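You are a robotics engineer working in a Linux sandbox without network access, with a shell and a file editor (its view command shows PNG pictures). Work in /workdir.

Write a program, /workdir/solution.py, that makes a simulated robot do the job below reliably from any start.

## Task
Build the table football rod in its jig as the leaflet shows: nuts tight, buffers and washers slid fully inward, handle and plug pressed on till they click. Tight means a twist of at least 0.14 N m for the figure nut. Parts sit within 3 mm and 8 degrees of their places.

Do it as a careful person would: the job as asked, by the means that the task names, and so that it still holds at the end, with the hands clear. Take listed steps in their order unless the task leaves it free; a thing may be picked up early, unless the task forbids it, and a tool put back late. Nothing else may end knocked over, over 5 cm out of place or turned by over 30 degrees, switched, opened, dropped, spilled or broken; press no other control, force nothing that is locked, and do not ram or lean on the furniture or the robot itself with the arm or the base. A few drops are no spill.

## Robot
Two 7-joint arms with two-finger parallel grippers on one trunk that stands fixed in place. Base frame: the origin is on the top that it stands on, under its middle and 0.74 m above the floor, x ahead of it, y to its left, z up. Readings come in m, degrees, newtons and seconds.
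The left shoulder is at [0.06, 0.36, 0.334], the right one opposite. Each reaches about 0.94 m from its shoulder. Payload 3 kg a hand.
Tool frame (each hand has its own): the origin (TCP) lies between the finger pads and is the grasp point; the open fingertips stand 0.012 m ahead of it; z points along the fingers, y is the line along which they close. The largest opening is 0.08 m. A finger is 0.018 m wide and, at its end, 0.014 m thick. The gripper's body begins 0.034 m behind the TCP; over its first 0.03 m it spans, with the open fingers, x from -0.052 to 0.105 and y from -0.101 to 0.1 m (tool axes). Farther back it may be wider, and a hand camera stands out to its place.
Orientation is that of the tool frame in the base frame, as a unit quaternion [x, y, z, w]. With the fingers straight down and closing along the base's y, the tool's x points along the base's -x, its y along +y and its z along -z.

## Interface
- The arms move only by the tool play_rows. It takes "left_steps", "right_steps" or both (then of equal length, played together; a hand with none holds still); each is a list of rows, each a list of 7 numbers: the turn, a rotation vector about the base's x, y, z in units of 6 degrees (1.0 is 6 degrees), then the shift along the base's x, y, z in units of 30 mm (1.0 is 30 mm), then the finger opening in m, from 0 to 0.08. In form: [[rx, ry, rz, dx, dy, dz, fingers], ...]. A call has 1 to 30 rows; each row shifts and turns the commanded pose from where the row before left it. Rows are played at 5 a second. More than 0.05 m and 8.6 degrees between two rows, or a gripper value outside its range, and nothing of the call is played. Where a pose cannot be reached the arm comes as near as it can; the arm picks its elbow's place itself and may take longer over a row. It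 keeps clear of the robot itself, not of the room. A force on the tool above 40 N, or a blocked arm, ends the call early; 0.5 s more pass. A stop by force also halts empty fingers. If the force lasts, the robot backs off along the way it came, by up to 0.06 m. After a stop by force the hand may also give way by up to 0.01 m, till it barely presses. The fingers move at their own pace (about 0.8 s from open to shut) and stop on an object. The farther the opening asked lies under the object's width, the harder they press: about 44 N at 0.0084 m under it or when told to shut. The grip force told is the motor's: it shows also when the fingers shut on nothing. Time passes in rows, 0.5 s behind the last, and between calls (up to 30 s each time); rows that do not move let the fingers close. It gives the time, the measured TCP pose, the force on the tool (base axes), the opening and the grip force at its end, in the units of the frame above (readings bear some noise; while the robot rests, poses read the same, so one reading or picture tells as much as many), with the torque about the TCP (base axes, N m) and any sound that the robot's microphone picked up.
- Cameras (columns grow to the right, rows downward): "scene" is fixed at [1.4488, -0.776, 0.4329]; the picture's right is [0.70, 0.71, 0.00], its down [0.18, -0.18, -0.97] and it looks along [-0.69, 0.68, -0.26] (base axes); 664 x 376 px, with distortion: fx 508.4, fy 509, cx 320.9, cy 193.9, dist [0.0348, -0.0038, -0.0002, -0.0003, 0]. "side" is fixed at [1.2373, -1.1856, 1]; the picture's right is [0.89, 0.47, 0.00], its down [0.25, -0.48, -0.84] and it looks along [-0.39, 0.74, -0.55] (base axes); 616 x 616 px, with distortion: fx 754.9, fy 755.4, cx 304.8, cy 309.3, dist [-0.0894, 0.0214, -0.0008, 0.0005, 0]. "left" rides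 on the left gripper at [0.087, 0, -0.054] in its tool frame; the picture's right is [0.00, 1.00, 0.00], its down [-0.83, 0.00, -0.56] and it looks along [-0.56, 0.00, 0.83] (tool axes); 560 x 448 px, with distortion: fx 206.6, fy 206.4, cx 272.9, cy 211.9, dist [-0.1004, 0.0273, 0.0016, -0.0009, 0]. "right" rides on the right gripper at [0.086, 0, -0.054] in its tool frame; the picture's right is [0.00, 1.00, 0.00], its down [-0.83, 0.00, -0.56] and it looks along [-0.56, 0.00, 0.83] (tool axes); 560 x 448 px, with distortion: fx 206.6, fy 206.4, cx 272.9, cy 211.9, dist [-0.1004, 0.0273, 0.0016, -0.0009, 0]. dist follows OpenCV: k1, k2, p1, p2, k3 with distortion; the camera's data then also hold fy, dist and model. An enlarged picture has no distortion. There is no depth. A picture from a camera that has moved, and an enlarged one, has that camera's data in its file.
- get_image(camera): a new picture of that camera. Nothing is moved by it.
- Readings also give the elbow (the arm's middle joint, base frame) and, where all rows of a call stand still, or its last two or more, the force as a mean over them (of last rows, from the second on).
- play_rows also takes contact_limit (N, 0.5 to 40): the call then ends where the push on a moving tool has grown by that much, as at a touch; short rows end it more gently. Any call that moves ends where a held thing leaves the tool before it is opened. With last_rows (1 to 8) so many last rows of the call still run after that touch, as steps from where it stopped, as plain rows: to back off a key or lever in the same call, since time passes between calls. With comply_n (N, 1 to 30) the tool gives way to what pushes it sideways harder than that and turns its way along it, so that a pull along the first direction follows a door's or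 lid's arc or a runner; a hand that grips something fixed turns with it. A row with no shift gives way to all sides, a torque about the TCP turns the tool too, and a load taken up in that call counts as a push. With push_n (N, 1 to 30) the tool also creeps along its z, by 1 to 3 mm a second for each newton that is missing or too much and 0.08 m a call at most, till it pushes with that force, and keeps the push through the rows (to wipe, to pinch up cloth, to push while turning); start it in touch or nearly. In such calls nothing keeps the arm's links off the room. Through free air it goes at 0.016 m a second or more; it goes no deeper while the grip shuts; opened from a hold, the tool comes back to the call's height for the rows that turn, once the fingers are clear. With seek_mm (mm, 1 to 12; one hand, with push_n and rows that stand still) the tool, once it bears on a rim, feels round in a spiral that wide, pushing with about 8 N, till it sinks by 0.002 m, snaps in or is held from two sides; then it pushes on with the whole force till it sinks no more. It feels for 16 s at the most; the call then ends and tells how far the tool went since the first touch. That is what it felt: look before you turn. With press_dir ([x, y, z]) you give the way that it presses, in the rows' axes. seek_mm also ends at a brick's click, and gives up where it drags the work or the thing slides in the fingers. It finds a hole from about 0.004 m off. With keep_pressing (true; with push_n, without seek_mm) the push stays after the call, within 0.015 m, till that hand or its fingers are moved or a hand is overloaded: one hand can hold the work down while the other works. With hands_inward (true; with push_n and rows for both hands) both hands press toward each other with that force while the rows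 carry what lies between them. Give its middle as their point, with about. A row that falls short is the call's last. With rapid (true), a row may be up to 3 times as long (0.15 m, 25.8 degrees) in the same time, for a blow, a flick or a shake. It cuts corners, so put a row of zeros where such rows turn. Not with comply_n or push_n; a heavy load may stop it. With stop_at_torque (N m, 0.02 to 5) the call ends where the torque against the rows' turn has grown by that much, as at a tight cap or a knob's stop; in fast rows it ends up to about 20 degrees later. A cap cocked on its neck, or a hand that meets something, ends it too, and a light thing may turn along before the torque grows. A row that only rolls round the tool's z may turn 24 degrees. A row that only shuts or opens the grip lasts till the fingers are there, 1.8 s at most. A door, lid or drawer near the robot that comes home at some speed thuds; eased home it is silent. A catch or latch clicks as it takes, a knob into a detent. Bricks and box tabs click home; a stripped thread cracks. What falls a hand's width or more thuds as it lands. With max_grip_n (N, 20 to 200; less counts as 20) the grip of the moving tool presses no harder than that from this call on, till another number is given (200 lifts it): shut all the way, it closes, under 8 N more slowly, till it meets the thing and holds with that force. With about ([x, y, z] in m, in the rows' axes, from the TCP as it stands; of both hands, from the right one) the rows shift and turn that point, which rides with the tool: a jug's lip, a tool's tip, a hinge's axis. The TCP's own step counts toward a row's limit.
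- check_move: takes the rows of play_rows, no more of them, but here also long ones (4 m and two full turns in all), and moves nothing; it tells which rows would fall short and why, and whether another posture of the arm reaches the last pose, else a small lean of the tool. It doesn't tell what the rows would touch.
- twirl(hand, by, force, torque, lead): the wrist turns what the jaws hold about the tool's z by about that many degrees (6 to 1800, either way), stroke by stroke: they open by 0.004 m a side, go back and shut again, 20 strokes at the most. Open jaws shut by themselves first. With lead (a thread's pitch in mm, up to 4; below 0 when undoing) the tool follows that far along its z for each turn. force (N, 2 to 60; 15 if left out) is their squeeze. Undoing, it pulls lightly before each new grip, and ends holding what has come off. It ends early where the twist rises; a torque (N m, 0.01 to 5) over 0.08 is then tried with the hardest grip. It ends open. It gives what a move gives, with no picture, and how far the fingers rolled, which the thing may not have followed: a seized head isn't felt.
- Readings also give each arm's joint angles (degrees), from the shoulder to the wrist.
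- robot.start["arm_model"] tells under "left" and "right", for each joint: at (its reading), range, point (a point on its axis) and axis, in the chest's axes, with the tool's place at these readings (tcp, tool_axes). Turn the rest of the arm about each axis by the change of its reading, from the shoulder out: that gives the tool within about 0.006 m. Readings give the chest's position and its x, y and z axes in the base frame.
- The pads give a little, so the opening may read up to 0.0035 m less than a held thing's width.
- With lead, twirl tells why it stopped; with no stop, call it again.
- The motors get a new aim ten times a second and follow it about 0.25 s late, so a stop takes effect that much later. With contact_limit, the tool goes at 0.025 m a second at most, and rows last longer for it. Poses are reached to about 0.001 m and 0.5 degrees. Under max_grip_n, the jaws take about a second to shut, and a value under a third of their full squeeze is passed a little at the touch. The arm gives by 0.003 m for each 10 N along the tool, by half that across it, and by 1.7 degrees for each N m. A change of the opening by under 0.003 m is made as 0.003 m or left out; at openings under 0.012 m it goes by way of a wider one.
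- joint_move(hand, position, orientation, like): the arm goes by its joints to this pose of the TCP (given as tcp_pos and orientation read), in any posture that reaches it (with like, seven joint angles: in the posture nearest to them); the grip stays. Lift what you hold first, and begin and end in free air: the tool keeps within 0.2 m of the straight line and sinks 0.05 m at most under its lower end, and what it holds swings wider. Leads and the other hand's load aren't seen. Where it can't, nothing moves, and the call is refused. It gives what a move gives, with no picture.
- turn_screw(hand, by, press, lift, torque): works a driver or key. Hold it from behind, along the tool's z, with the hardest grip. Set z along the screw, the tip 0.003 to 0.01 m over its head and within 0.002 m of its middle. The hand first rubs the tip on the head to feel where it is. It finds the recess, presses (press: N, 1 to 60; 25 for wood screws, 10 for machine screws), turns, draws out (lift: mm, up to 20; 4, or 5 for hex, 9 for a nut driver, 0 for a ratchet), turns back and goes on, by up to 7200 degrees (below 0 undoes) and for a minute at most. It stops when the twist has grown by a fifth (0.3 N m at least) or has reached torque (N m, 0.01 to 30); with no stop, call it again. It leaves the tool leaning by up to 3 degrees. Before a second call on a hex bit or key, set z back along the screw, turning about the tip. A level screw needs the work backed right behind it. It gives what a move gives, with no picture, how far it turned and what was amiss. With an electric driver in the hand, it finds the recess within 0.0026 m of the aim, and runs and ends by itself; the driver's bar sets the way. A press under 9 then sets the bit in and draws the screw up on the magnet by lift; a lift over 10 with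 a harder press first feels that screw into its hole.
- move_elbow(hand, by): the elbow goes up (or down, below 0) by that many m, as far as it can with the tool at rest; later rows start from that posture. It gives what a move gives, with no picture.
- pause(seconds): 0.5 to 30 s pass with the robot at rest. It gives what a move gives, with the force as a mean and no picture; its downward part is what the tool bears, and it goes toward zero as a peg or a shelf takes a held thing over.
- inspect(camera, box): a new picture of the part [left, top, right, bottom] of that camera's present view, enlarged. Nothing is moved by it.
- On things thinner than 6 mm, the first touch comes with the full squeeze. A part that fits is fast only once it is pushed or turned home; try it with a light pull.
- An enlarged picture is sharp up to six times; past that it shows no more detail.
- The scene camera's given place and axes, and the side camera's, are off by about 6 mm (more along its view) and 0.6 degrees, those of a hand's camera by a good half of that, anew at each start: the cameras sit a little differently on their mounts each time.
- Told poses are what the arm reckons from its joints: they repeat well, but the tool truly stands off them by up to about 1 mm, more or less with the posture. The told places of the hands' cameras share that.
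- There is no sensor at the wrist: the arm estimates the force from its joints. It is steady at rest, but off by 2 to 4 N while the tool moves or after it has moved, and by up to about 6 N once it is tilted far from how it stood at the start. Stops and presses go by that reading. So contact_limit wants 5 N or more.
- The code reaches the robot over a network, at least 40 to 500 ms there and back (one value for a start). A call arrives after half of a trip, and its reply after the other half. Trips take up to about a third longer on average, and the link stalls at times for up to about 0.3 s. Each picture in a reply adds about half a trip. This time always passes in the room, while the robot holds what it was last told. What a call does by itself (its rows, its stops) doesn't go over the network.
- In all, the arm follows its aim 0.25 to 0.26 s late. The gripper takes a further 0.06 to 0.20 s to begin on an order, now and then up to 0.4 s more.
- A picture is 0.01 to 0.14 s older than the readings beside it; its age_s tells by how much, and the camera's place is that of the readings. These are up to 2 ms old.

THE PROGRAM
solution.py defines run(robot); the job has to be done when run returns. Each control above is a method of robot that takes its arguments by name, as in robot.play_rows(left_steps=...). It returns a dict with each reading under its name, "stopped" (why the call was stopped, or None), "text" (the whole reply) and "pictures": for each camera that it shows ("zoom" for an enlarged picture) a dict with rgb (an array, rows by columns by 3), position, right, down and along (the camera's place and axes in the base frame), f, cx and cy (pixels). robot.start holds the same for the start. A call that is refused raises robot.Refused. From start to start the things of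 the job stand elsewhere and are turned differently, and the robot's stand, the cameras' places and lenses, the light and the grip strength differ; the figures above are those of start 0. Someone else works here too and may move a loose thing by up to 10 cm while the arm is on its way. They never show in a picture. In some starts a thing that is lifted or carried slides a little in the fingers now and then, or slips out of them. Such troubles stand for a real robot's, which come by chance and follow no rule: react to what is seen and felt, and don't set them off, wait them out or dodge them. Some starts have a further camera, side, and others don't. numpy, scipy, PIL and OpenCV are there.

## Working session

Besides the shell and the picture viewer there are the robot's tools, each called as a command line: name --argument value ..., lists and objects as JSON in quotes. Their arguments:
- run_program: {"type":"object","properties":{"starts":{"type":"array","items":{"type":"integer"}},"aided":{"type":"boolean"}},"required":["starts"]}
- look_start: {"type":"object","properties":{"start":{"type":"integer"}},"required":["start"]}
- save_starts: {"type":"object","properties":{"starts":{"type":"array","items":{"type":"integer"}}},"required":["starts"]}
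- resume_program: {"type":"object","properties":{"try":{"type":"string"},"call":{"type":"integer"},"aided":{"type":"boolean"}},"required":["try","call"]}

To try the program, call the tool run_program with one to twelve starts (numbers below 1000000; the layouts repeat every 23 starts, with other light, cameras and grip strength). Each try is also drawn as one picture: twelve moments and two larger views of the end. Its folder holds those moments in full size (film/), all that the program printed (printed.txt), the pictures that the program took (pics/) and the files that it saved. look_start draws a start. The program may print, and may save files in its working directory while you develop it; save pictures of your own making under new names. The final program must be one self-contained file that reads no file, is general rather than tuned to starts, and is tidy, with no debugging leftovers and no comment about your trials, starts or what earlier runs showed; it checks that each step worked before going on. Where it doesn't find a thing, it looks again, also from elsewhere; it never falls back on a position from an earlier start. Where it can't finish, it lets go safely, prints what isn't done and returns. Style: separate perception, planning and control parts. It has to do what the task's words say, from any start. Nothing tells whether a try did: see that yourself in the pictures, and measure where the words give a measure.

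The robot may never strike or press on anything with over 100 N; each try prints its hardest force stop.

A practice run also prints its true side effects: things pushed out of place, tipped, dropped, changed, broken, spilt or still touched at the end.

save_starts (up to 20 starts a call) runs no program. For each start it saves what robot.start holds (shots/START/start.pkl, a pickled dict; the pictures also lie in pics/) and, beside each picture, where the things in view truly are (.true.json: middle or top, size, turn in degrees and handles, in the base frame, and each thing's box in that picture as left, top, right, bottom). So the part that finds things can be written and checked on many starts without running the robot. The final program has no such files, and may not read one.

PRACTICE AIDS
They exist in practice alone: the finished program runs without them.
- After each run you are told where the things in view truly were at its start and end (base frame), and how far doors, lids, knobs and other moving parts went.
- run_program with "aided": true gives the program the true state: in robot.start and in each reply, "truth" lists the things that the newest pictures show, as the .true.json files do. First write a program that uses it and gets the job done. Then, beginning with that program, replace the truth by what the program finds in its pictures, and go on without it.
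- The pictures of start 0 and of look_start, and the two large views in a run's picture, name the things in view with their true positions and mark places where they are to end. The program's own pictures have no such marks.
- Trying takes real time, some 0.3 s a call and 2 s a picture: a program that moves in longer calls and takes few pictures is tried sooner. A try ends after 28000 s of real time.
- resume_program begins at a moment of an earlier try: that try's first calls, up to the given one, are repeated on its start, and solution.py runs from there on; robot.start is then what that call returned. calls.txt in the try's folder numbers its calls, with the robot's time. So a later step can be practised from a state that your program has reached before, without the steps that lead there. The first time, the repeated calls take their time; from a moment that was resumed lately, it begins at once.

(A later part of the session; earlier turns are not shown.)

```bash
cd /workdir && cat src/c_planning.py src/d_control.py
```

```text
# ============================================================================
# Planning
# ============================================================================

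@dataclass
class Grip:
    """Where the TCP goes in a part's frame, the width there, the tool's yaws, and how much less the jaws open."""
    point: tuple
    width: float
    yaws: tuple = (0, 180)
    squeeze: float = 10 * MM

    def tools(self, pose):
        spot = apply(pose, np.array(self.point) * MM)
        return [tool_down(spot, heading(pose) + yaw) for yaw in self.yaws]


ACROSS = (90, -90)
FITTING_GRIPS = {BACK: Grip((1, 0, 0.5), 30 * MM),
                 FRONT: Grip((17.5, 0, 13.8), 30 * MM),
                 NUT: Grip((0, 0, 14.5), 21 * MM, tuple(range(0, 360, 45))),
                 BUFFER: Grip((0, 0, 5), 27 * MM, ACROSS, 3 * MM),
                 WASHER: Grip((0, 0, 5), 27 * MM, ACROSS),
                 HANDLE: Grip((0, 0, 4), 32 * MM, ACROSS),
                 PLUG: Grip((0, 10.5, 5), 27 * MM, ACROSS),
                 ROD: Grip((0, 0, 3), 14 * MM, ACROSS)}
FIGURE_WIDTHS = {1: 30 * MM, 17.5: 30 * MM, -14: 30 * MM, -31: 18 * MM, 47: 14 * MM, 70: 24 * MM}


def shifting_grips(kind):
    """Grips that are good enough to lay a part elsewhere."""
    grip = FITTING_GRIPS[kind]
    if kind in (BACK, FRONT):
        return [Grip((x, 0, grip.point[2]), width) for x, width in FIGURE_WIDTHS.items()]
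    return [grip]


class Relief:
    """How high things stand over each cell of the chart."""

    def __init__(self, ground, parts):
        self.heights = ground.copy()
        for points in (points for part in parts for points in part.outlines):
            inside = Chart.drawn([points]) > 0
            self.heights[inside] = np.maximum(self.heights[inside], points[:, 2].max())

    def lets_hand_in(self, tool, gap):
        points = apply(tool, hand_underside(gap))
        cells = np.round((points[:, :2] - Chart.CORNER) / Chart.CELL).astype(int)
        return (points[:, 2] > self.heights[tuple(np.clip(cells, 0, np.array(Chart.CELLS) - 1).T)]).all()


class Bench:
    """What is known of the bench: the jig, the parts fitted in it, the loose parts and their stands."""

    def __init__(self, jig):
        self.jig = jig
        self.mat = jig[2, 3] - NEST_ABOVE_MAT
        self.plate = Part(PLATE, jig)
        self.nests = [Part(NEST, jig @ shift(y=k * NEST_PITCH)) for k in (-1, 0, 1)]
        self.fitted, self.loose = [], []
        self.on_mat = np.zeros(Chart.CELLS, bool)
        self.wood = np.zeros(Chart.CELLS, bool)
        self.rests = np.zeros(Chart.CELLS, bool)

    @property
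    def clear_height(self):
        """At this height of the TCP a hand and its load pass over everything."""
        return self.jig[2, 3] + 70 * MM

    def seat(self, k):
        """Where the halves of figure k belong, counted from the right."""
        return self.nests[k].pose @ SEAT_IN_NEST

    def outward(self, side, distance):
        """The pose on the fitted rod's axis that far from its middle hole, with y toward that side's end."""
        return self.seat(1) @ turn(z=90 - 90 * side) @ shift(y=distance)

    def ring_seat(self, kind, side):
        """A buffer stops at the outer nest, a washer at the buffer."""
        inner = 2 * HALF_LENGTHS[BUFFER] if kind is WASHER else 0
        return self.outward(side, NEST_PITCH + NEST_SIDE + inner + HALF_LENGTHS[kind])

    def all_of(self, *kinds):
        return [part for part in self.loose if part.kind in kinds]

    def relief(self, without=(), coming=()):
        ground = self.mat + np.where(self.wood, np.where(self.rests, 31 * MM, 6 * MM), 0)
        parts = [self.plate, *self.nests, *self.fitted, *self.loose, *coming]
        return Relief(ground, [part for part in parts if part not in without])

    def relief_with_figures(self, without):
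        """The relief as it will be when the rod and the figures lie in the jig."""
        halves = [Part(kind, self.seat(k)) for kind in (BACK, FRONT) for k in range(3)]
        return self.relief([*without, *self.all_of(ROD)], [*halves, Part(ROD, self.seat(1) @ BAND_FROM_MIDDLE_HOLE)])

    def bare_mat(self, *reliefs):
        return self.on_mat & np.all([relief.heights < self.mat + MM for relief in reliefs], axis=0)


def viewpoint(mount, target, yaw, angle, distance, lean=(0, 0)):
    """The tool pose from which the camera sees the target at that angle to the fingers."""
    local = origin(mount) + distance * np.array([-np.sin(np.radians(angle)), 0, np.cos(np.radians(angle))])
    return shift(*target) @ turn(z=yaw) @ FINGERS_DOWN @ turn(*lean) @ shift(*-local)


def calibration_poses(arm, nest):
    """Views of a nest that differ enough in yaw and lean to tell the camera's mount."""
    views = [(80, 20, 0, 0.16), (80, 45, -20, 0.2), (0, 15, 0, 0.16), (0, 45, 0, 0.2), (0, 45, 25, 0.16),
             (0, 10, -25, 0.16), (-90, 45, 0, 0.2), (-90, 20, 0, 0.16)]
    return [viewpoint(arm.mount, origin(nest), yaw * arm.side, angle, distance, (0, lean))
            for yaw, angle, lean, distance in views]


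def survey_pose(arm, x, y):
    """The camera looks down on the whole depth of the mat from over this spot."""
    return viewpoint(arm.mount, (x, y, 0), 0, 17, 0.34, (0, 17))


def camera_over(arm, yaw, target, height):
    """The upright tool pose at that yaw and height from which the camera looks almost straight down on the target."""
    return tool_down((*target[:2], height), yaw) @ shift(-0.88 * arm.mount[0, 3])


def wrist_strain(arm, *tools):
    """How far the tool poses turn the wrist from the middle of its range."""
    return max(abs(arm.yaw(tool) + 55 * arm.side) for tool in tools)


def way_in(relief, arm, grip, pose, later=None):
    """The best (tool pose, opening) for the grip on a part, or None if the hand does not fit in.

    later is the pose that the part is to get, for which the wrist must have room too.
    """
    def strain(tool):
        return wrist_strain(arm, tool, tool if later is None else later @ inverse(pose) @ tool)

    for tool in sorted(grip.tools(pose), key=strain):
        for play in (14 * MM, 10 * MM, 6 * MM):
            if strain(tool) < 152 and relief.lets_hand_in(tool, grip.width + play + 2 * MM):
                return tool, grip.width + play
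    return None


def shifting_grip(relief, arm, kind, pose):
    return next((grip for grip in shifting_grips(kind) if way_in(relief, arm, grip, pose)), None)


def free_place(bench, arm):
    """The nearest pose on the mat at which the arm can lay down its load and take it again for fitting."""
    kind, taken = arm.load.kind, arm.load.taken
    now, later = bench.relief(), bench.relief_with_figures([])
    taboo = np.uint8(~bench.bare_mat(now, later))
    places = []
    for yaw in range(0, 360, 45):
        pose = turn(z=yaw - heading(taken)) @ shift(*-origin(taken)[:2]) @ taken
        if wrist_strain(arm, pose @ inverse(arm.load.pose)) < 140:
            footprint = grown(Chart.drawn(Part(kind, pose).outlines, 101), 6)
            for cell in np.argwhere(cv2.dilate(taboo, footprint)[::4, ::4] == 0) * 4:
                places.append(moved(pose, [*(Chart.CORNER + cell * Chart.CELL), 0]))
    for pose in sorted(places, key=lambda pose: length(origin(pose) - origin(taken))):
        tools = FITTING_GRIPS[kind].tools(pose)
        if now.lets_hand_in(pose @ inverse(arm.load.pose), arm.load.grip.width + 20 * MM) and any(
                later.lets_hand_in(tool, 56 * MM) and wrist_strain(arm, tool) < 140 for tool in tools):
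            return pose
    return None


def drag_plan(bench, arm, part):
    """For a front that no grip fits: the tool pose that presses on it and the shift that frees it, or None."""
    relief = bench.relief([part])
    bare = bench.bare_mat(bench.relief([part, *(rod for rod in bench.loose + bench.fitted if rod.kind is ROD)]))
    top = apply(part.pose, (MM, 0, HALF_THICKNESS + FINGERTIP))
    tools = sorted((tool_down(top, yaw) for yaw in range(0, 360, 30)), key=lambda tool: wrist_strain(arm, tool))
    ways = [origin(turn(z=angle) @ shift(1)) for angle in range(0, 360, 30)]
    for distance in np.arange(1, 7) * 12 * MM:
        ways = [way for way in ways
                if bare[Chart.drawn(Part(part.kind, moved(part.pose, distance * way)).outlines) > 0].mean() > 0.99]
        for way in ways:
            if shifting_grip(relief, arm, part.kind, moved(part.pose, distance * way)):
                for tool in tools:
                    if all(relief.lets_hand_in(moved(tool, k * distance * way), 2 * MM) for k in (0, 1, 2)):
                        return tool, distance * way
    return None


def search_pattern(way, step):
    """Offsets across the way of an insertion, nearest first."""
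    first = np.array([0.0, 0.0, -1.0]) if abs(way[2]) < 0.7 else np.array([0.0, 1.0, 0.0])
    spots = [(0, 0), (1, 0), (-1, 0), (0, 1), (0, -1), (1, 1), (1, -1), (-1, 1), (-1, -1), (2, 0), (-2, 0)]
    return [step * (a * first + b * np.cross(way, first)) for a, b in spots]


# ============================================================================
# Control
# ============================================================================

ROW_SHIFT, ROW_TURN, ROW_GRID, ROWS_PER_CALL = 30 * MM, 6.0, 0.1 * MM, 30
TRAVEL, CARRY, NEAR, CREEP = 40 * MM, 25 * MM, 5 * MM, 1 * MM
WIDE_OPEN = 80 * MM


@dataclass
class Load:
    """A held part: its pose in the tool frame, the grip on it and the pose from which it was taken."""
    kind: Kind
    pose: np.ndarray
    grip: Grip
    taken: np.ndarray


class Arm:
    """One arm with its hand camera. Keeps track of the commanded pose, from which the rows count."""

    def __init__(self, robot, name, readings):
        self.robot, self.name, self.readings = robot, name, readings
        self.side = 1 if name == "left" else -1
        self.aim, self.doubt = self.pose, 0.3
        self.opening, self.load, self.heard = WIDE_OPEN, None, ""
        self.lens = robot.start["pictures"][name]
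        camera = np.eye(4)
        axes = np.c_[self.lens["right"], self.lens["down"], self.lens["along"]]
        camera[:3, :3], camera[:3, 3] = Rotation.from_matrix(axes).as_matrix(), self.lens["position"]
        self.mount = inverse(self.pose) @ camera

    @property
    def pose(self):
        pose = shift(*self.readings[self.name + "_tcp_pos"])
        pose[:3, :3] = Rotation.from_quat(self.readings[self.name + "_orientation"]).as_matrix()
        return pose

    @property
    def gap(self):
        return self.readings[self.name + "_finger_gap"]

    @property
    def force(self):
        return np.array(self.readings[self.name + "_contact_force"])

    def yaw(self, tool):
        """The tool's yaw, counted within the wrist's range."""
        return wrapped(tool_yaw(tool), -65.0 * self.side)

    def steps_to(self, goal, pace):
        """How many rows the way from the commanded pose to the goal takes."""
        gap = difference(goal, self.aim)
        swing = max(abs(self.yaw(goal) - self.yaw(self.aim)), length(gap[3:]))
        return int(max(1, np.ceil(length(gap[:3]) / pace), np.ceil(swing / min(7.5, 1.0 + 300 * pace))))

    def rows_through(self, poses):
        """Rows that lead the commanded pose through the poses."""
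        rows = []
        for pose in poses:
            step = difference(pose, self.aim)
            step = np.r_[np.round(step[:3] / ROW_GRID) * ROW_GRID, np.round(step[3:], 2)]
            self.aim = shift(*(origin(self.aim) + step[:3])) @ turn(*step[3:]) @ shift(*-origin(self.aim)) @ self.aim
            rows.append([*(step[3:] / ROW_TURN).tolist(), *(step[:3] / ROW_SHIFT).tolist(), float(self.opening)])
        return rows

    def rows_to(self, goal, count):
        """Rows along a straight line, with the yaw going the way that the wrist allows."""
        start, yaws = self.aim, (self.yaw(self.aim), self.yaw(goal))
        leans = [turn(z=-yaw) @ shift(*-origin(pose)) @ pose for yaw, pose in zip(yaws, (start, goal))]
        lean_change = rotation_vector(leans[1] @ inverse(leans[0]))
        return self.rows_through(
            shift(*((1 - t) * origin(start) + t * origin(goal))) @ turn(z=(1 - t) * yaws[0] + t * yaws[1])
            @ turn(*(t * lean_change)) @ leans[0] for t in np.arange(1, count + 1) / count)

    def still_rows(self, count):
        return [[0.0] * 6 + [float(self.opening)]] * count

    def note(self, reply):
        self.readings.update(reply)
        self.heard += str(reply.get("heard") or "")
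        return reply

    def lose_aim(self):
        """After a stop the commanded pose is wherever the robot left it."""
        self.aim, self.doubt = self.pose, 25.0

    def play(self, rows, **limits):
        return play({self: rows}, **limits)

    def trust_reading(self):
        """At rest in free air the reading scatters about the commanded pose, so it tells where that is."""
        gain = self.doubt / (self.doubt + 1.0)
        step = gain * difference(self.pose, self.aim)
        self.aim = shift(*(origin(self.aim) + step[:3])) @ turn(*step[3:]) @ shift(*-origin(self.aim)) @ self.aim
        self.doubt = self.doubt * (1 - gain) + 0.02

    def move(self, *goals, pace=TRAVEL, settle=4):
        move({self: goals}, pace, settle)

    def travel(self, goal, height, pace=TRAVEL):
        """Goes to the goal by way of that height."""
        over = [at_height(pose, height) for pose in (self.aim, goal) if pose[2, 3] < height - 2 * MM]
        self.move(*over, goal, pace=pace)

    def feel(self, goal, pace, limit):
        """Goes toward the goal till the push has grown by the limit; returns why it stopped, or None."""
        return play(rows_along({self: [goal]}, pace, 2), contact_limit=limit)

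    def set_fingers(self, opening):
        self.opening = float(np.clip(opening, 0, WIDE_OPEN))
        self.play(self.still_rows(3))

    def holds(self, grip):
        return -4.5 * MM < self.gap - grip.width < 1.5 * MM and self.readings[self.name + "_finger_force"] > 1.5

    def let_go(self, width):
        self.load = None
        self.set_fingers(width + 10 * MM)

    def press(self, way, travel, force):
        """Pushes on along the way in short steps, up to that force; returns whether something clicked."""
        self.heard, start, unloaded = "", self.aim, self.force
        for distance in np.arange(1.5 * MM, travel, 1.5 * MM):
            stopped = play(rows_along({self: [moved(start, distance * way)]}, CREEP, 2))
            if self.clicked or stopped or (unloaded - self.force) @ way > force:
                break
        self.move(moved(self.aim, (origin(self.pose) - origin(self.aim)) @ way * way), pace=NEAR)
        return self.clicked

    @property
    def clicked(self):
        return "snap" in self.heard or "click" in self.heard

    def twirl(self, angle, torque):
        """Turns a nut down; returns whether the twist has reached the torque."""
        reply = self.note(self.robot.twirl(hand=self.name, by=float(np.clip(angle, 6, 1800)), force=40,
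                                           torque=torque, lead=THREAD_PITCH / MM))
        self.opening = float(np.clip(self.gap, 0, WIDE_OPEN))
        self.lose_aim()
        return "torque asked" in (reply["stopped"] or "")

    def picture(self):
        picture = self.robot.get_image(camera=self.name)["pictures"][self.name]
        return View(picture, self.pose, self.mount, self.gap)

    def close_up(self, points, margin=8):
        """An enlarged picture of the part of the view in which the points lie."""
        whole = View(self.lens, self.pose, self.mount, self.gap)
        pixels = whole.project(points)
        low = np.clip(pixels.min(axis=0) - margin, 0, whole.size - 24)
        high = np.clip(pixels.max(axis=0) + margin, low + 20, whole.size - 1)
        reply = self.robot.inspect(camera=self.name, box=[int(v) for v in (*low, *high)])
        return View(reply["pictures"]["zoom"], self.pose, self.mount, self.gap)


def rows_along(ways, pace, settle):
    """For each arm, rows through its goals; the arms keep in step."""
    rows = {arm: [] for arm in ways}
    for goals in zip(*ways.values()):
        count = max(arm.steps_to(goal, pace) for arm, goal in zip(ways, goals))
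        for arm, goal in zip(ways, goals):
            rows[arm] += arm.rows_to(goal, count)
    return {arm: rows[arm] + arm.still_rows(settle) for arm in ways}


def play(rows, **limits):
    """Plays each arm's rows; returns why they were stopped, or None."""
    lead = next(iter(rows))
    for first in range(0, len(rows[lead]), ROWS_PER_CALL):
        steps = {arm.name + "_steps": rows[arm][first:first + ROWS_PER_CALL] for arm in rows}
        reply = lead.note(lead.robot.play_rows(**steps, **limits))
        if reply["stopped"]:
            for arm in rows:
                arm.lose_aim()
            return reply["stopped"]
    return None


def move(ways, pace=TRAVEL, settle=4):
    """Moves each arm through free air along its goals."""
    stopped = play(rows_along(ways, pace, settle))
    if stopped:
        raise Trouble(f"a move was stopped: {stopped}")
    for arm in ways:
        miss = difference(arm.pose, arm.aim)
        if length(miss[:3]) > 8 * MM or length(miss[3:]) > 3.0:
            arm.lose_aim()
            raise Trouble(f"the {arm.name} arm fell short of its goal")
        if settle:
            arm.trust_reading()
```

```bash
cd /workdir && cat src/e_task.py | head -330
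```

```text
# ============================================================================
# Task
# ============================================================================

# How far a part may be from where it is expected: along and about the base's x, y and z.
IN_JIG = (1.5 * MM, 1.5 * MM, 0.3 * MM, 0.1, 0.1, 1.0)
IN_SPACE = (1.5 * MM, 2 * MM, 1.5 * MM, 0.3, 0.1, 0.5)
UNSEATED = (2 * MM, 2 * MM, 2 * MM, 2.0, 2.0, 2.0)
ON_ROD = (0.7 * MM, 6 * MM, 0.3 * MM, 1.0, 0.1, 1.0)
ON_STUD = (0.5 * MM, 0.5 * MM, 4 * MM, 0.5, 0.5, 1.0)

DOWN = np.array([0.0, 0.0, -1.0])
TOUCH = 6.0
NUT_TORQUES = (0.21, 0.16)


class Worker:
    """Looking and handling, with two arms at one bench."""

    def __init__(self, robot):
        readings = dict(robot.start)
        self.robot = robot
        self.right, self.left = self.arms = [Arm(robot, name, readings) for name in ("right", "left")]
        self.bench = None

    def arm_at(self, *poses):
        return self.left if sum(pose[1, 3] for pose in poses) > 0 else self.right

    def park(self, arm):
        rest = tool_down((0.45, 0.52 * arm.side, 0.28))
        if length(origin(arm.aim) - origin(rest)) > 0.02:
            arm.travel(rest, 0.16)

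    def use(self, arm):
        """Gets the other arm out of this arm's way."""
        self.park(self.left if arm is self.right else self.right)
        return arm

    # ---- looking ----

    def close_up(self, arm, kind, pose, margin):
        points = apply(pose, kind.points)
        return arm.close_up(np.vstack([points + offset for offset in margin * np.vstack([np.eye(3), -np.eye(3)])]))

    def measure(self, arm, kind, guess, spread, search=5 * MM, covers=(), views=()):
        """The pose of a part that is expected near the guess, from a close-up and any earlier views."""
        if arm.load and arm.load.kind is not ROD:
            covers = [*covers, Part(arm.load.kind, arm.pose @ arm.load.pose)]
        views = [*views, self.close_up(arm, kind, guess, search)]
        pose, share = fit_pose(views, with_covers(kind.shape, guess, covers), guess, spread, search)
        if share < 0.5:
            raise Trouble(f"the {kind.name} is not where it was expected")
        return pose

    def look_down(self, arm, yaw, target):
        height = self.bench.clear_height
        self.use(arm).travel(camera_over(arm, yaw, target, height), height, CARRY if arm.load else TRAVEL)

    def locate(self, arm, kind, guess):
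        """The pose of a fitted part from two views, which also tell its height."""
        self.look_down(arm, -90 * arm.side, origin(guess) + (40 * MM, 0, 0))
        first = self.close_up(arm, kind, guess, 6 * MM)
        self.look_down(arm, -90 * arm.side, origin(guess) - (40 * MM, 0, 0))
        return self.measure(arm, kind, guess, IN_SPACE, views=[first])

    def look_at_load(self, arm):
        """Renews the held part's pose in the tool frame; returns its pose in the base frame."""
        load = arm.load
        if not arm.holds(load.grip):
            raise Trouble(f"the {load.kind.name} has slipped out of the fingers")
        held = held_pose(self.close_up(arm, load.kind, arm.pose @ load.pose, 10 * MM), load.kind, load.pose)
        if held is None:
            raise Trouble(f"the {load.kind.name} does not show in the fingers as it should")
        load.pose = held
        return arm.pose @ held

    def calibrate_on_jig(self, arm):
        """Finds the outer nest on the arm's side, and by it how the arm's camera sits; returns the nest's place."""
        for x, y in ((0.49, 0.17), (0.55, 0.05), (0.45, 0.32)):
            self.use(arm).travel(survey_pose(arm, x, y * arm.side), 0.16)
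            seen = Chart(arm.picture(), 0.01).sightings([NEST], 0.7)
            if len(seen) >= 2:
                nest, views = max(seen, key=lambda part: arm.side * part.pose[1, 3]).pose, []
                for pose in calibration_poses(arm, nest):
                    arm.move(pose)
                    views.append(arm.close_up(apply(nest, box((-38, 38), (-32, 32), (-22, 14)))))
                mount, nest, share = calibrate(views, nest)
                if share > 0.4:
                    arm.mount = mount
                    return origin(nest)
        raise Trouble("the jig was not found")

    def find_jig(self):
        right, left = (self.calibrate_on_jig(arm) for arm in self.arms)
        if abs(length(left - right) - 2 * NEST_PITCH) > 4 * MM:
            raise Trouble("the nests do not stand as the jig's do")
        self.bench = Bench(levelled(through(right, left)))

    def survey(self, ahead, aside):
        """Looks down on the strip of the bench about that spot beside the jig and renews what is known of it."""
        bench = self.bench
        x, y, _ = origin(bench.jig) + (ahead, aside, 0)
        arm = self.use(self.arm_at(shift(x, y)))
        arm.opening = WIDE_OPEN
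        arm.travel(survey_pose(arm, x, y), bench.clear_height)
        view = arm.picture()

        def charted(known):
            return Chart(view, bench.mat, [points for part in known for points in part.outlines], bench.plate.outlines[0])

        def parts_seen(chart, kinds):
            for seen in chart.sightings(kinds):
                if abs(seen.pose[1, 3] - y) < 0.26:
                    part = recognised(self.close_up(arm, seen.kind, seen.pose, 14 * MM), seen, bench.mat)
                    if part:
                        yield part

        known = bench.nests + bench.fitted
        rods = [rod for rod in bench.all_of(ROD) if abs(rod.pose[1, 3] - y) > 0.25]
        if not rods and not any(part.kind is ROD for part in bench.fitted):
            rods = list(itertools.islice(parts_seen(charted(known), [ROD]), 1))
        chart = charted(known + rods)
        found = list(parts_seen(chart, [FRONT, HANDLE, PLUG, NUT, BUFFER, WASHER]))
        bench.loose = rods + found + [
            part for part in bench.loose if part.kind is not ROD and abs(part.pose[1, 3] - y) > 0.25
            and all(length(origin(part.pose) - origin(new.pose)) > 15 * MM for new in found)]
        strip = chart.seen & (np.abs(Chart.CORNER[1] + np.arange(Chart.CELLS[1]) * Chart.CELL - y) < 0.26)
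        fringes = grown(np.uint8(chart.colours["red"] + chart.colours["brass"] > 0.3), 2) > 0
        bench.wood[strip] = ((chart.colours["wood"] > 0.5) & ~fringes)[strip]
        bench.on_mat |= chart.on_mat > 0
        for rod in rods:
            bench.rests |= grown(Chart.drawn(rod.outlines), 12) > 0

    def survey_bench(self):
        self.survey(0.035, 0.255)
        self.survey(0.035, -0.185)

    def loose_parts(self, kind):
        """The loose parts of a kind. If none is known, the bench is searched from more spots."""
        for spot in ((0.035, 0.05), (0.11, 0.38), (0.11, -0.3), (-0.05, 0.2), (-0.05, -0.2), (0.13, 0.0)):
            if not self.bench.all_of(kind):
                self.survey(*spot)
        if not self.bench.all_of(kind):
            raise Trouble(f"no {kind.name} was found")
        return self.bench.all_of(kind)

    # ---- handling ----

    def take(self, arm, part, grip, later=None):
        """Grips a loose part and lifts it off."""
        bench, kind = self.bench, part.kind
        for _ in range(3):
            way = way_in(bench.relief([part]), arm, grip, part.pose, later)
            if way is None:
                raise Trouble(f"the hand does not fit in by the {kind.name}")
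            tool, arm.opening = way
            self.use(arm).travel(at_height(tool, bench.mat + 55 * MM), bench.clear_height)
            expected, part.pose = part.pose, self.measure(arm, kind, part.pose, lying_spread(kind), 8 * MM)
            if np.abs(apply(part.pose, kind.points) - apply(expected, kind.points)).max() < 3 * MM:
                break
        tool = min(grip.tools(part.pose), key=lambda each: length(difference(each, tool)[3:]))
        arm.move(at_height(tool, bench.mat + 48 * MM), pace=NEAR, settle=0)
        if arm.feel(tool, 3 * MM, TOUCH + 2):
            raise Trouble(f"the fingers met something on the way to the {kind.name}")
        arm.set_fingers(grip.width - grip.squeeze)
        if not arm.holds(grip):
            raise Trouble(f"the fingers missed the {kind.name}")
        bench.loose.remove(part)
        arm.load = Load(kind, inverse(tool) @ part.pose, grip, part.pose)
        arm.move(raised(tool, 15 * MM), pace=3 * MM, settle=0)

    def fetch(self, kind, seat, arm=None, keyed=True):
        """Takes the loose part of that kind that lies nearest to its seat; returns the arm that holds it."""
        grip = FITTING_GRIPS[kind]
        for _ in range(5):
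            parts = sorted(self.loose_parts(kind), key=lambda part: length(origin(part.pose) - origin(seat)))
            for part in parts:
                hand = arm or self.arm_at(part.pose, seat)
                if way_in(self.bench.relief([part]), hand, grip, part.pose, seat if keyed else None):
                    self.take(hand, part, grip, seat if keyed else None)
                    return hand
            self.set_aside(parts)
        raise Trouble(f"no {kind.name} can be gripped")

    def set_aside(self, parts):
        """Moves one of the parts to where the hand can take it for fitting, or at least toward open space."""
        for part in parts:
            arm = self.arm_at(part.pose)
            grip = shifting_grip(self.bench.relief([part]), arm, part.kind, part.pose)
            if grip:
                self.take(arm, part, grip)
                self.lay_down(arm, free_place(self.bench, arm))
                return
        for part in parts:
            arm = self.arm_at(part.pose)
            plan = drag_plan(self.bench, arm, part) if part.kind is FRONT else None
            if plan:
                self.drag(arm, part, *plan)
                return
        raise Trouble(f"the {parts[0].kind.name} cannot be got at")

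    def lay_down(self, arm, place):
        """Lays the held part at that place or, without one, back where it was taken."""
        bench, load = self.bench, arm.load
        place = load.taken if place is None else place
        yaw = tool_yaw(place @ inverse(load.pose))
        arm.travel(at_height(tool_down(origin(place @ inverse(load.pose)), yaw), bench.mat + 55 * MM),
                   bench.clear_height, CARRY)
        with contextlib.suppress(Trouble):
            self.look_at_load(arm)
        tool = place @ inverse(load.pose)
        if tilt(tool, FINGERS_DOWN) > 12:
            tool = moved(tool_down(origin(place), yaw), -tool_down((0, 0, 0), yaw)[:3, :3] @ origin(load.pose))
        arm.move(raised(tool, 20 * MM), pace=NEAR, settle=0)
        arm.feel(tool, 2 * MM, TOUCH)
        arm.let_go(load.grip.width)
        arm.move(at_height(arm.aim, bench.mat + 55 * MM), pace=2 * NEAR)
        bench.loose.append(Part(load.kind, self.measure(arm, load.kind, place, lying_spread(load.kind), 8 * MM)))

    def drag(self, arm, part, tool, by):
        """Presses lightly on a front with the shut fingers and draws it over the mat."""
        bench, arm.opening = self.bench, 0.0
        self.use(arm).travel(raised(tool, 30 * MM), bench.clear_height)
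        pose = self.measure(arm, part.kind, part.pose, lying_spread(part.kind), 8 * MM)
        tool = moved(tool, origin(pose) - origin(part.pose))
        arm.move(raised(tool, 3 * MM), pace=NEAR, settle=0)
        arm.move(raised(tool, -0.5 * MM), pace=CREEP)
        play(rows_along({arm: [moved(arm.aim, 2 * by)]}, CREEP, 2), push_n=3)
        arm.lose_aim()
        arm.move(raised(arm.aim, 30 * MM), pace=NEAR)
        part.pose = self.measure(arm, part.kind, moved(pose, by), (20 * MM, 20 * MM, 0.3 * MM, 0.2, 0.2, 15), 25 * MM)

    def tool_for(self, arm, pose):
        """The tool pose that gives the held part this pose."""
        tool = pose @ inverse(arm.load.pose)
        if tilt(tool, FINGERS_DOWN) > 20:
            raise Trouble(f"the {arm.load.kind.name} has swung too far in the fingers")
        return tool

    def insert(self, arm, entry, way, depth, step):
        """Leads the held part along the way through the entry pose and that much deeper.

        Where it meets something it tries again beside, step by step. Returns the offset that worked.
        """
        start = self.tool_for(arm, moved(entry, -6 * MM * way))
        arm.travel(start, self.bench.clear_height, CARRY)
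        for aside in search_pattern(way, step):
            self.look_at_load(arm)
            start = self.tool_for(arm, moved(entry, aside - 4 * MM * way))
            arm.move(start, pace=NEAR)
            arm.feel(moved(start, (depth + 4 * MM) * way), CREEP, TOUCH)
            with contextlib.suppress(Trouble):
                if (origin(self.look_at_load(arm)) - origin(entry)) @ way > depth - 2 * MM:
                    return aside
            arm.move(moved(start, -2 * MM * way), pace=2 * MM)
        raise Trouble(f"the {arm.load.kind.name} does not go on")

    def leave(self, arm, kind, pose):
        """Lets go of a part that has been put on, and rises off it."""
        self.bench.fitted.append(Part(kind, pose))
        arm.let_go(arm.load.grip.width)
        arm.move(raised(arm.aim, 35 * MM), pace=2 * NEAR)

    def get_behind(self, arm, face, opening):
        """Puts the fingers on the rod's axis just outside of that face, ready to push it."""
        arm.opening = opening + (14 * MM if opening else 0)
        tool = tool_down(apply(face, (0, FINGER_EDGE + 5 * MM, 3 * MM)), heading(face) - 90)
        self.use(arm).travel(raised(tool, 28 * MM), self.bench.clear_height)
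        if arm.feel(tool, 3 * MM, TOUCH + 2):
            raise Trouble("the fingers met something beside the rod")
        arm.set_fingers(opening)

    def recover(self):
        """Lays back what is still held, lifts the hands clear and looks at the bench anew."""
        for arm in self.arms:
            if arm.load and not arm.holds(arm.load.grip):
                arm.load = None
        if all(arm.load for arm in self.arms):
            self.lay_rod_back()
        for arm in self.arms:
            with contextlib.suppress(Trouble):
                if arm.load:
                    self.lay_down(arm, None)
        self.lift_hands()
        if self.bench:
            self.survey_bench()

    def lay_rod_back(self):
        height = max(arm.aim[2, 3] for arm in self.arms) + 35 * MM
        tools = {arm: arm.load.taken @ inverse(arm.load.pose) for arm in self.arms}
        move({arm: [at_height(arm.aim, height), at_height(tool, height), raised(tool, 20 * MM)]
              for arm, tool in tools.items()}, 2 * NEAR)
        play(rows_along({arm: [tool] for arm, tool in tools.items()}, 2 * MM, 2), contact_limit=TOUCH)
        self.let_rod_go()

    def let_rod_go(self):
        for arm in self.arms:
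            arm.load, arm.opening = None, 30 * MM
        play({arm: arm.still_rows(3) for arm in self.arms})
        move({arm: [raised(arm.aim, 45 * MM)] for arm in self.arms}, 2 * NEAR)

    def lift_hands(self):
        for arm in self.arms:
            if arm.aim[2, 3] < 0.12:
                arm.let_go(arm.gap)
                arm.move(at_height(arm.aim, 0.12), pace=2 * NEAR)


class Job(Worker):
    """The leaflet's steps."""

    def steps(self):
        sides = ((-1, "right"), (1, "left"))
        steps = [("finding the jig", self.find_jig), ("finding the parts", self.survey_bench)]
        steps += [(f"figure back {k + 1}", partial(self.fit_back, k)) for k in range(3)]
        steps += [("rod", self.fit_rod)]
        steps += [(f"figure front {k + 1}", partial(self.fit_front, k)) for k in range(3)]
        for k in range(3):
            steps += [(f"nut {k + 1}", partial(self.put_nut_on, k)), (f"tightening nut {k + 1}", partial(self.tighten, k))]
        for kind, (side, name) in itertools.product((BUFFER, WASHER), sides):
            steps += [(f"{name} {kind.name}", partial(self.put_ring_on, kind, side)),
                      (f"sliding the {name} {kind.name} in", partial(self.slide_in, kind, side))]
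        steps += [("handle", self.put_handle_on), ("pressing the handle on", partial(self.press_home, HANDLE)),
                  ("plug", self.put_plug_in), ("pressing the plug in", partial(self.press_home, PLUG))]
        return steps + [(f"checking the {name} rings", partial(self.slide_in, WASHER, side)) for side, name in sides]

    def attempt(self, name, step, tries=5):
        for _ in range(tries):
```

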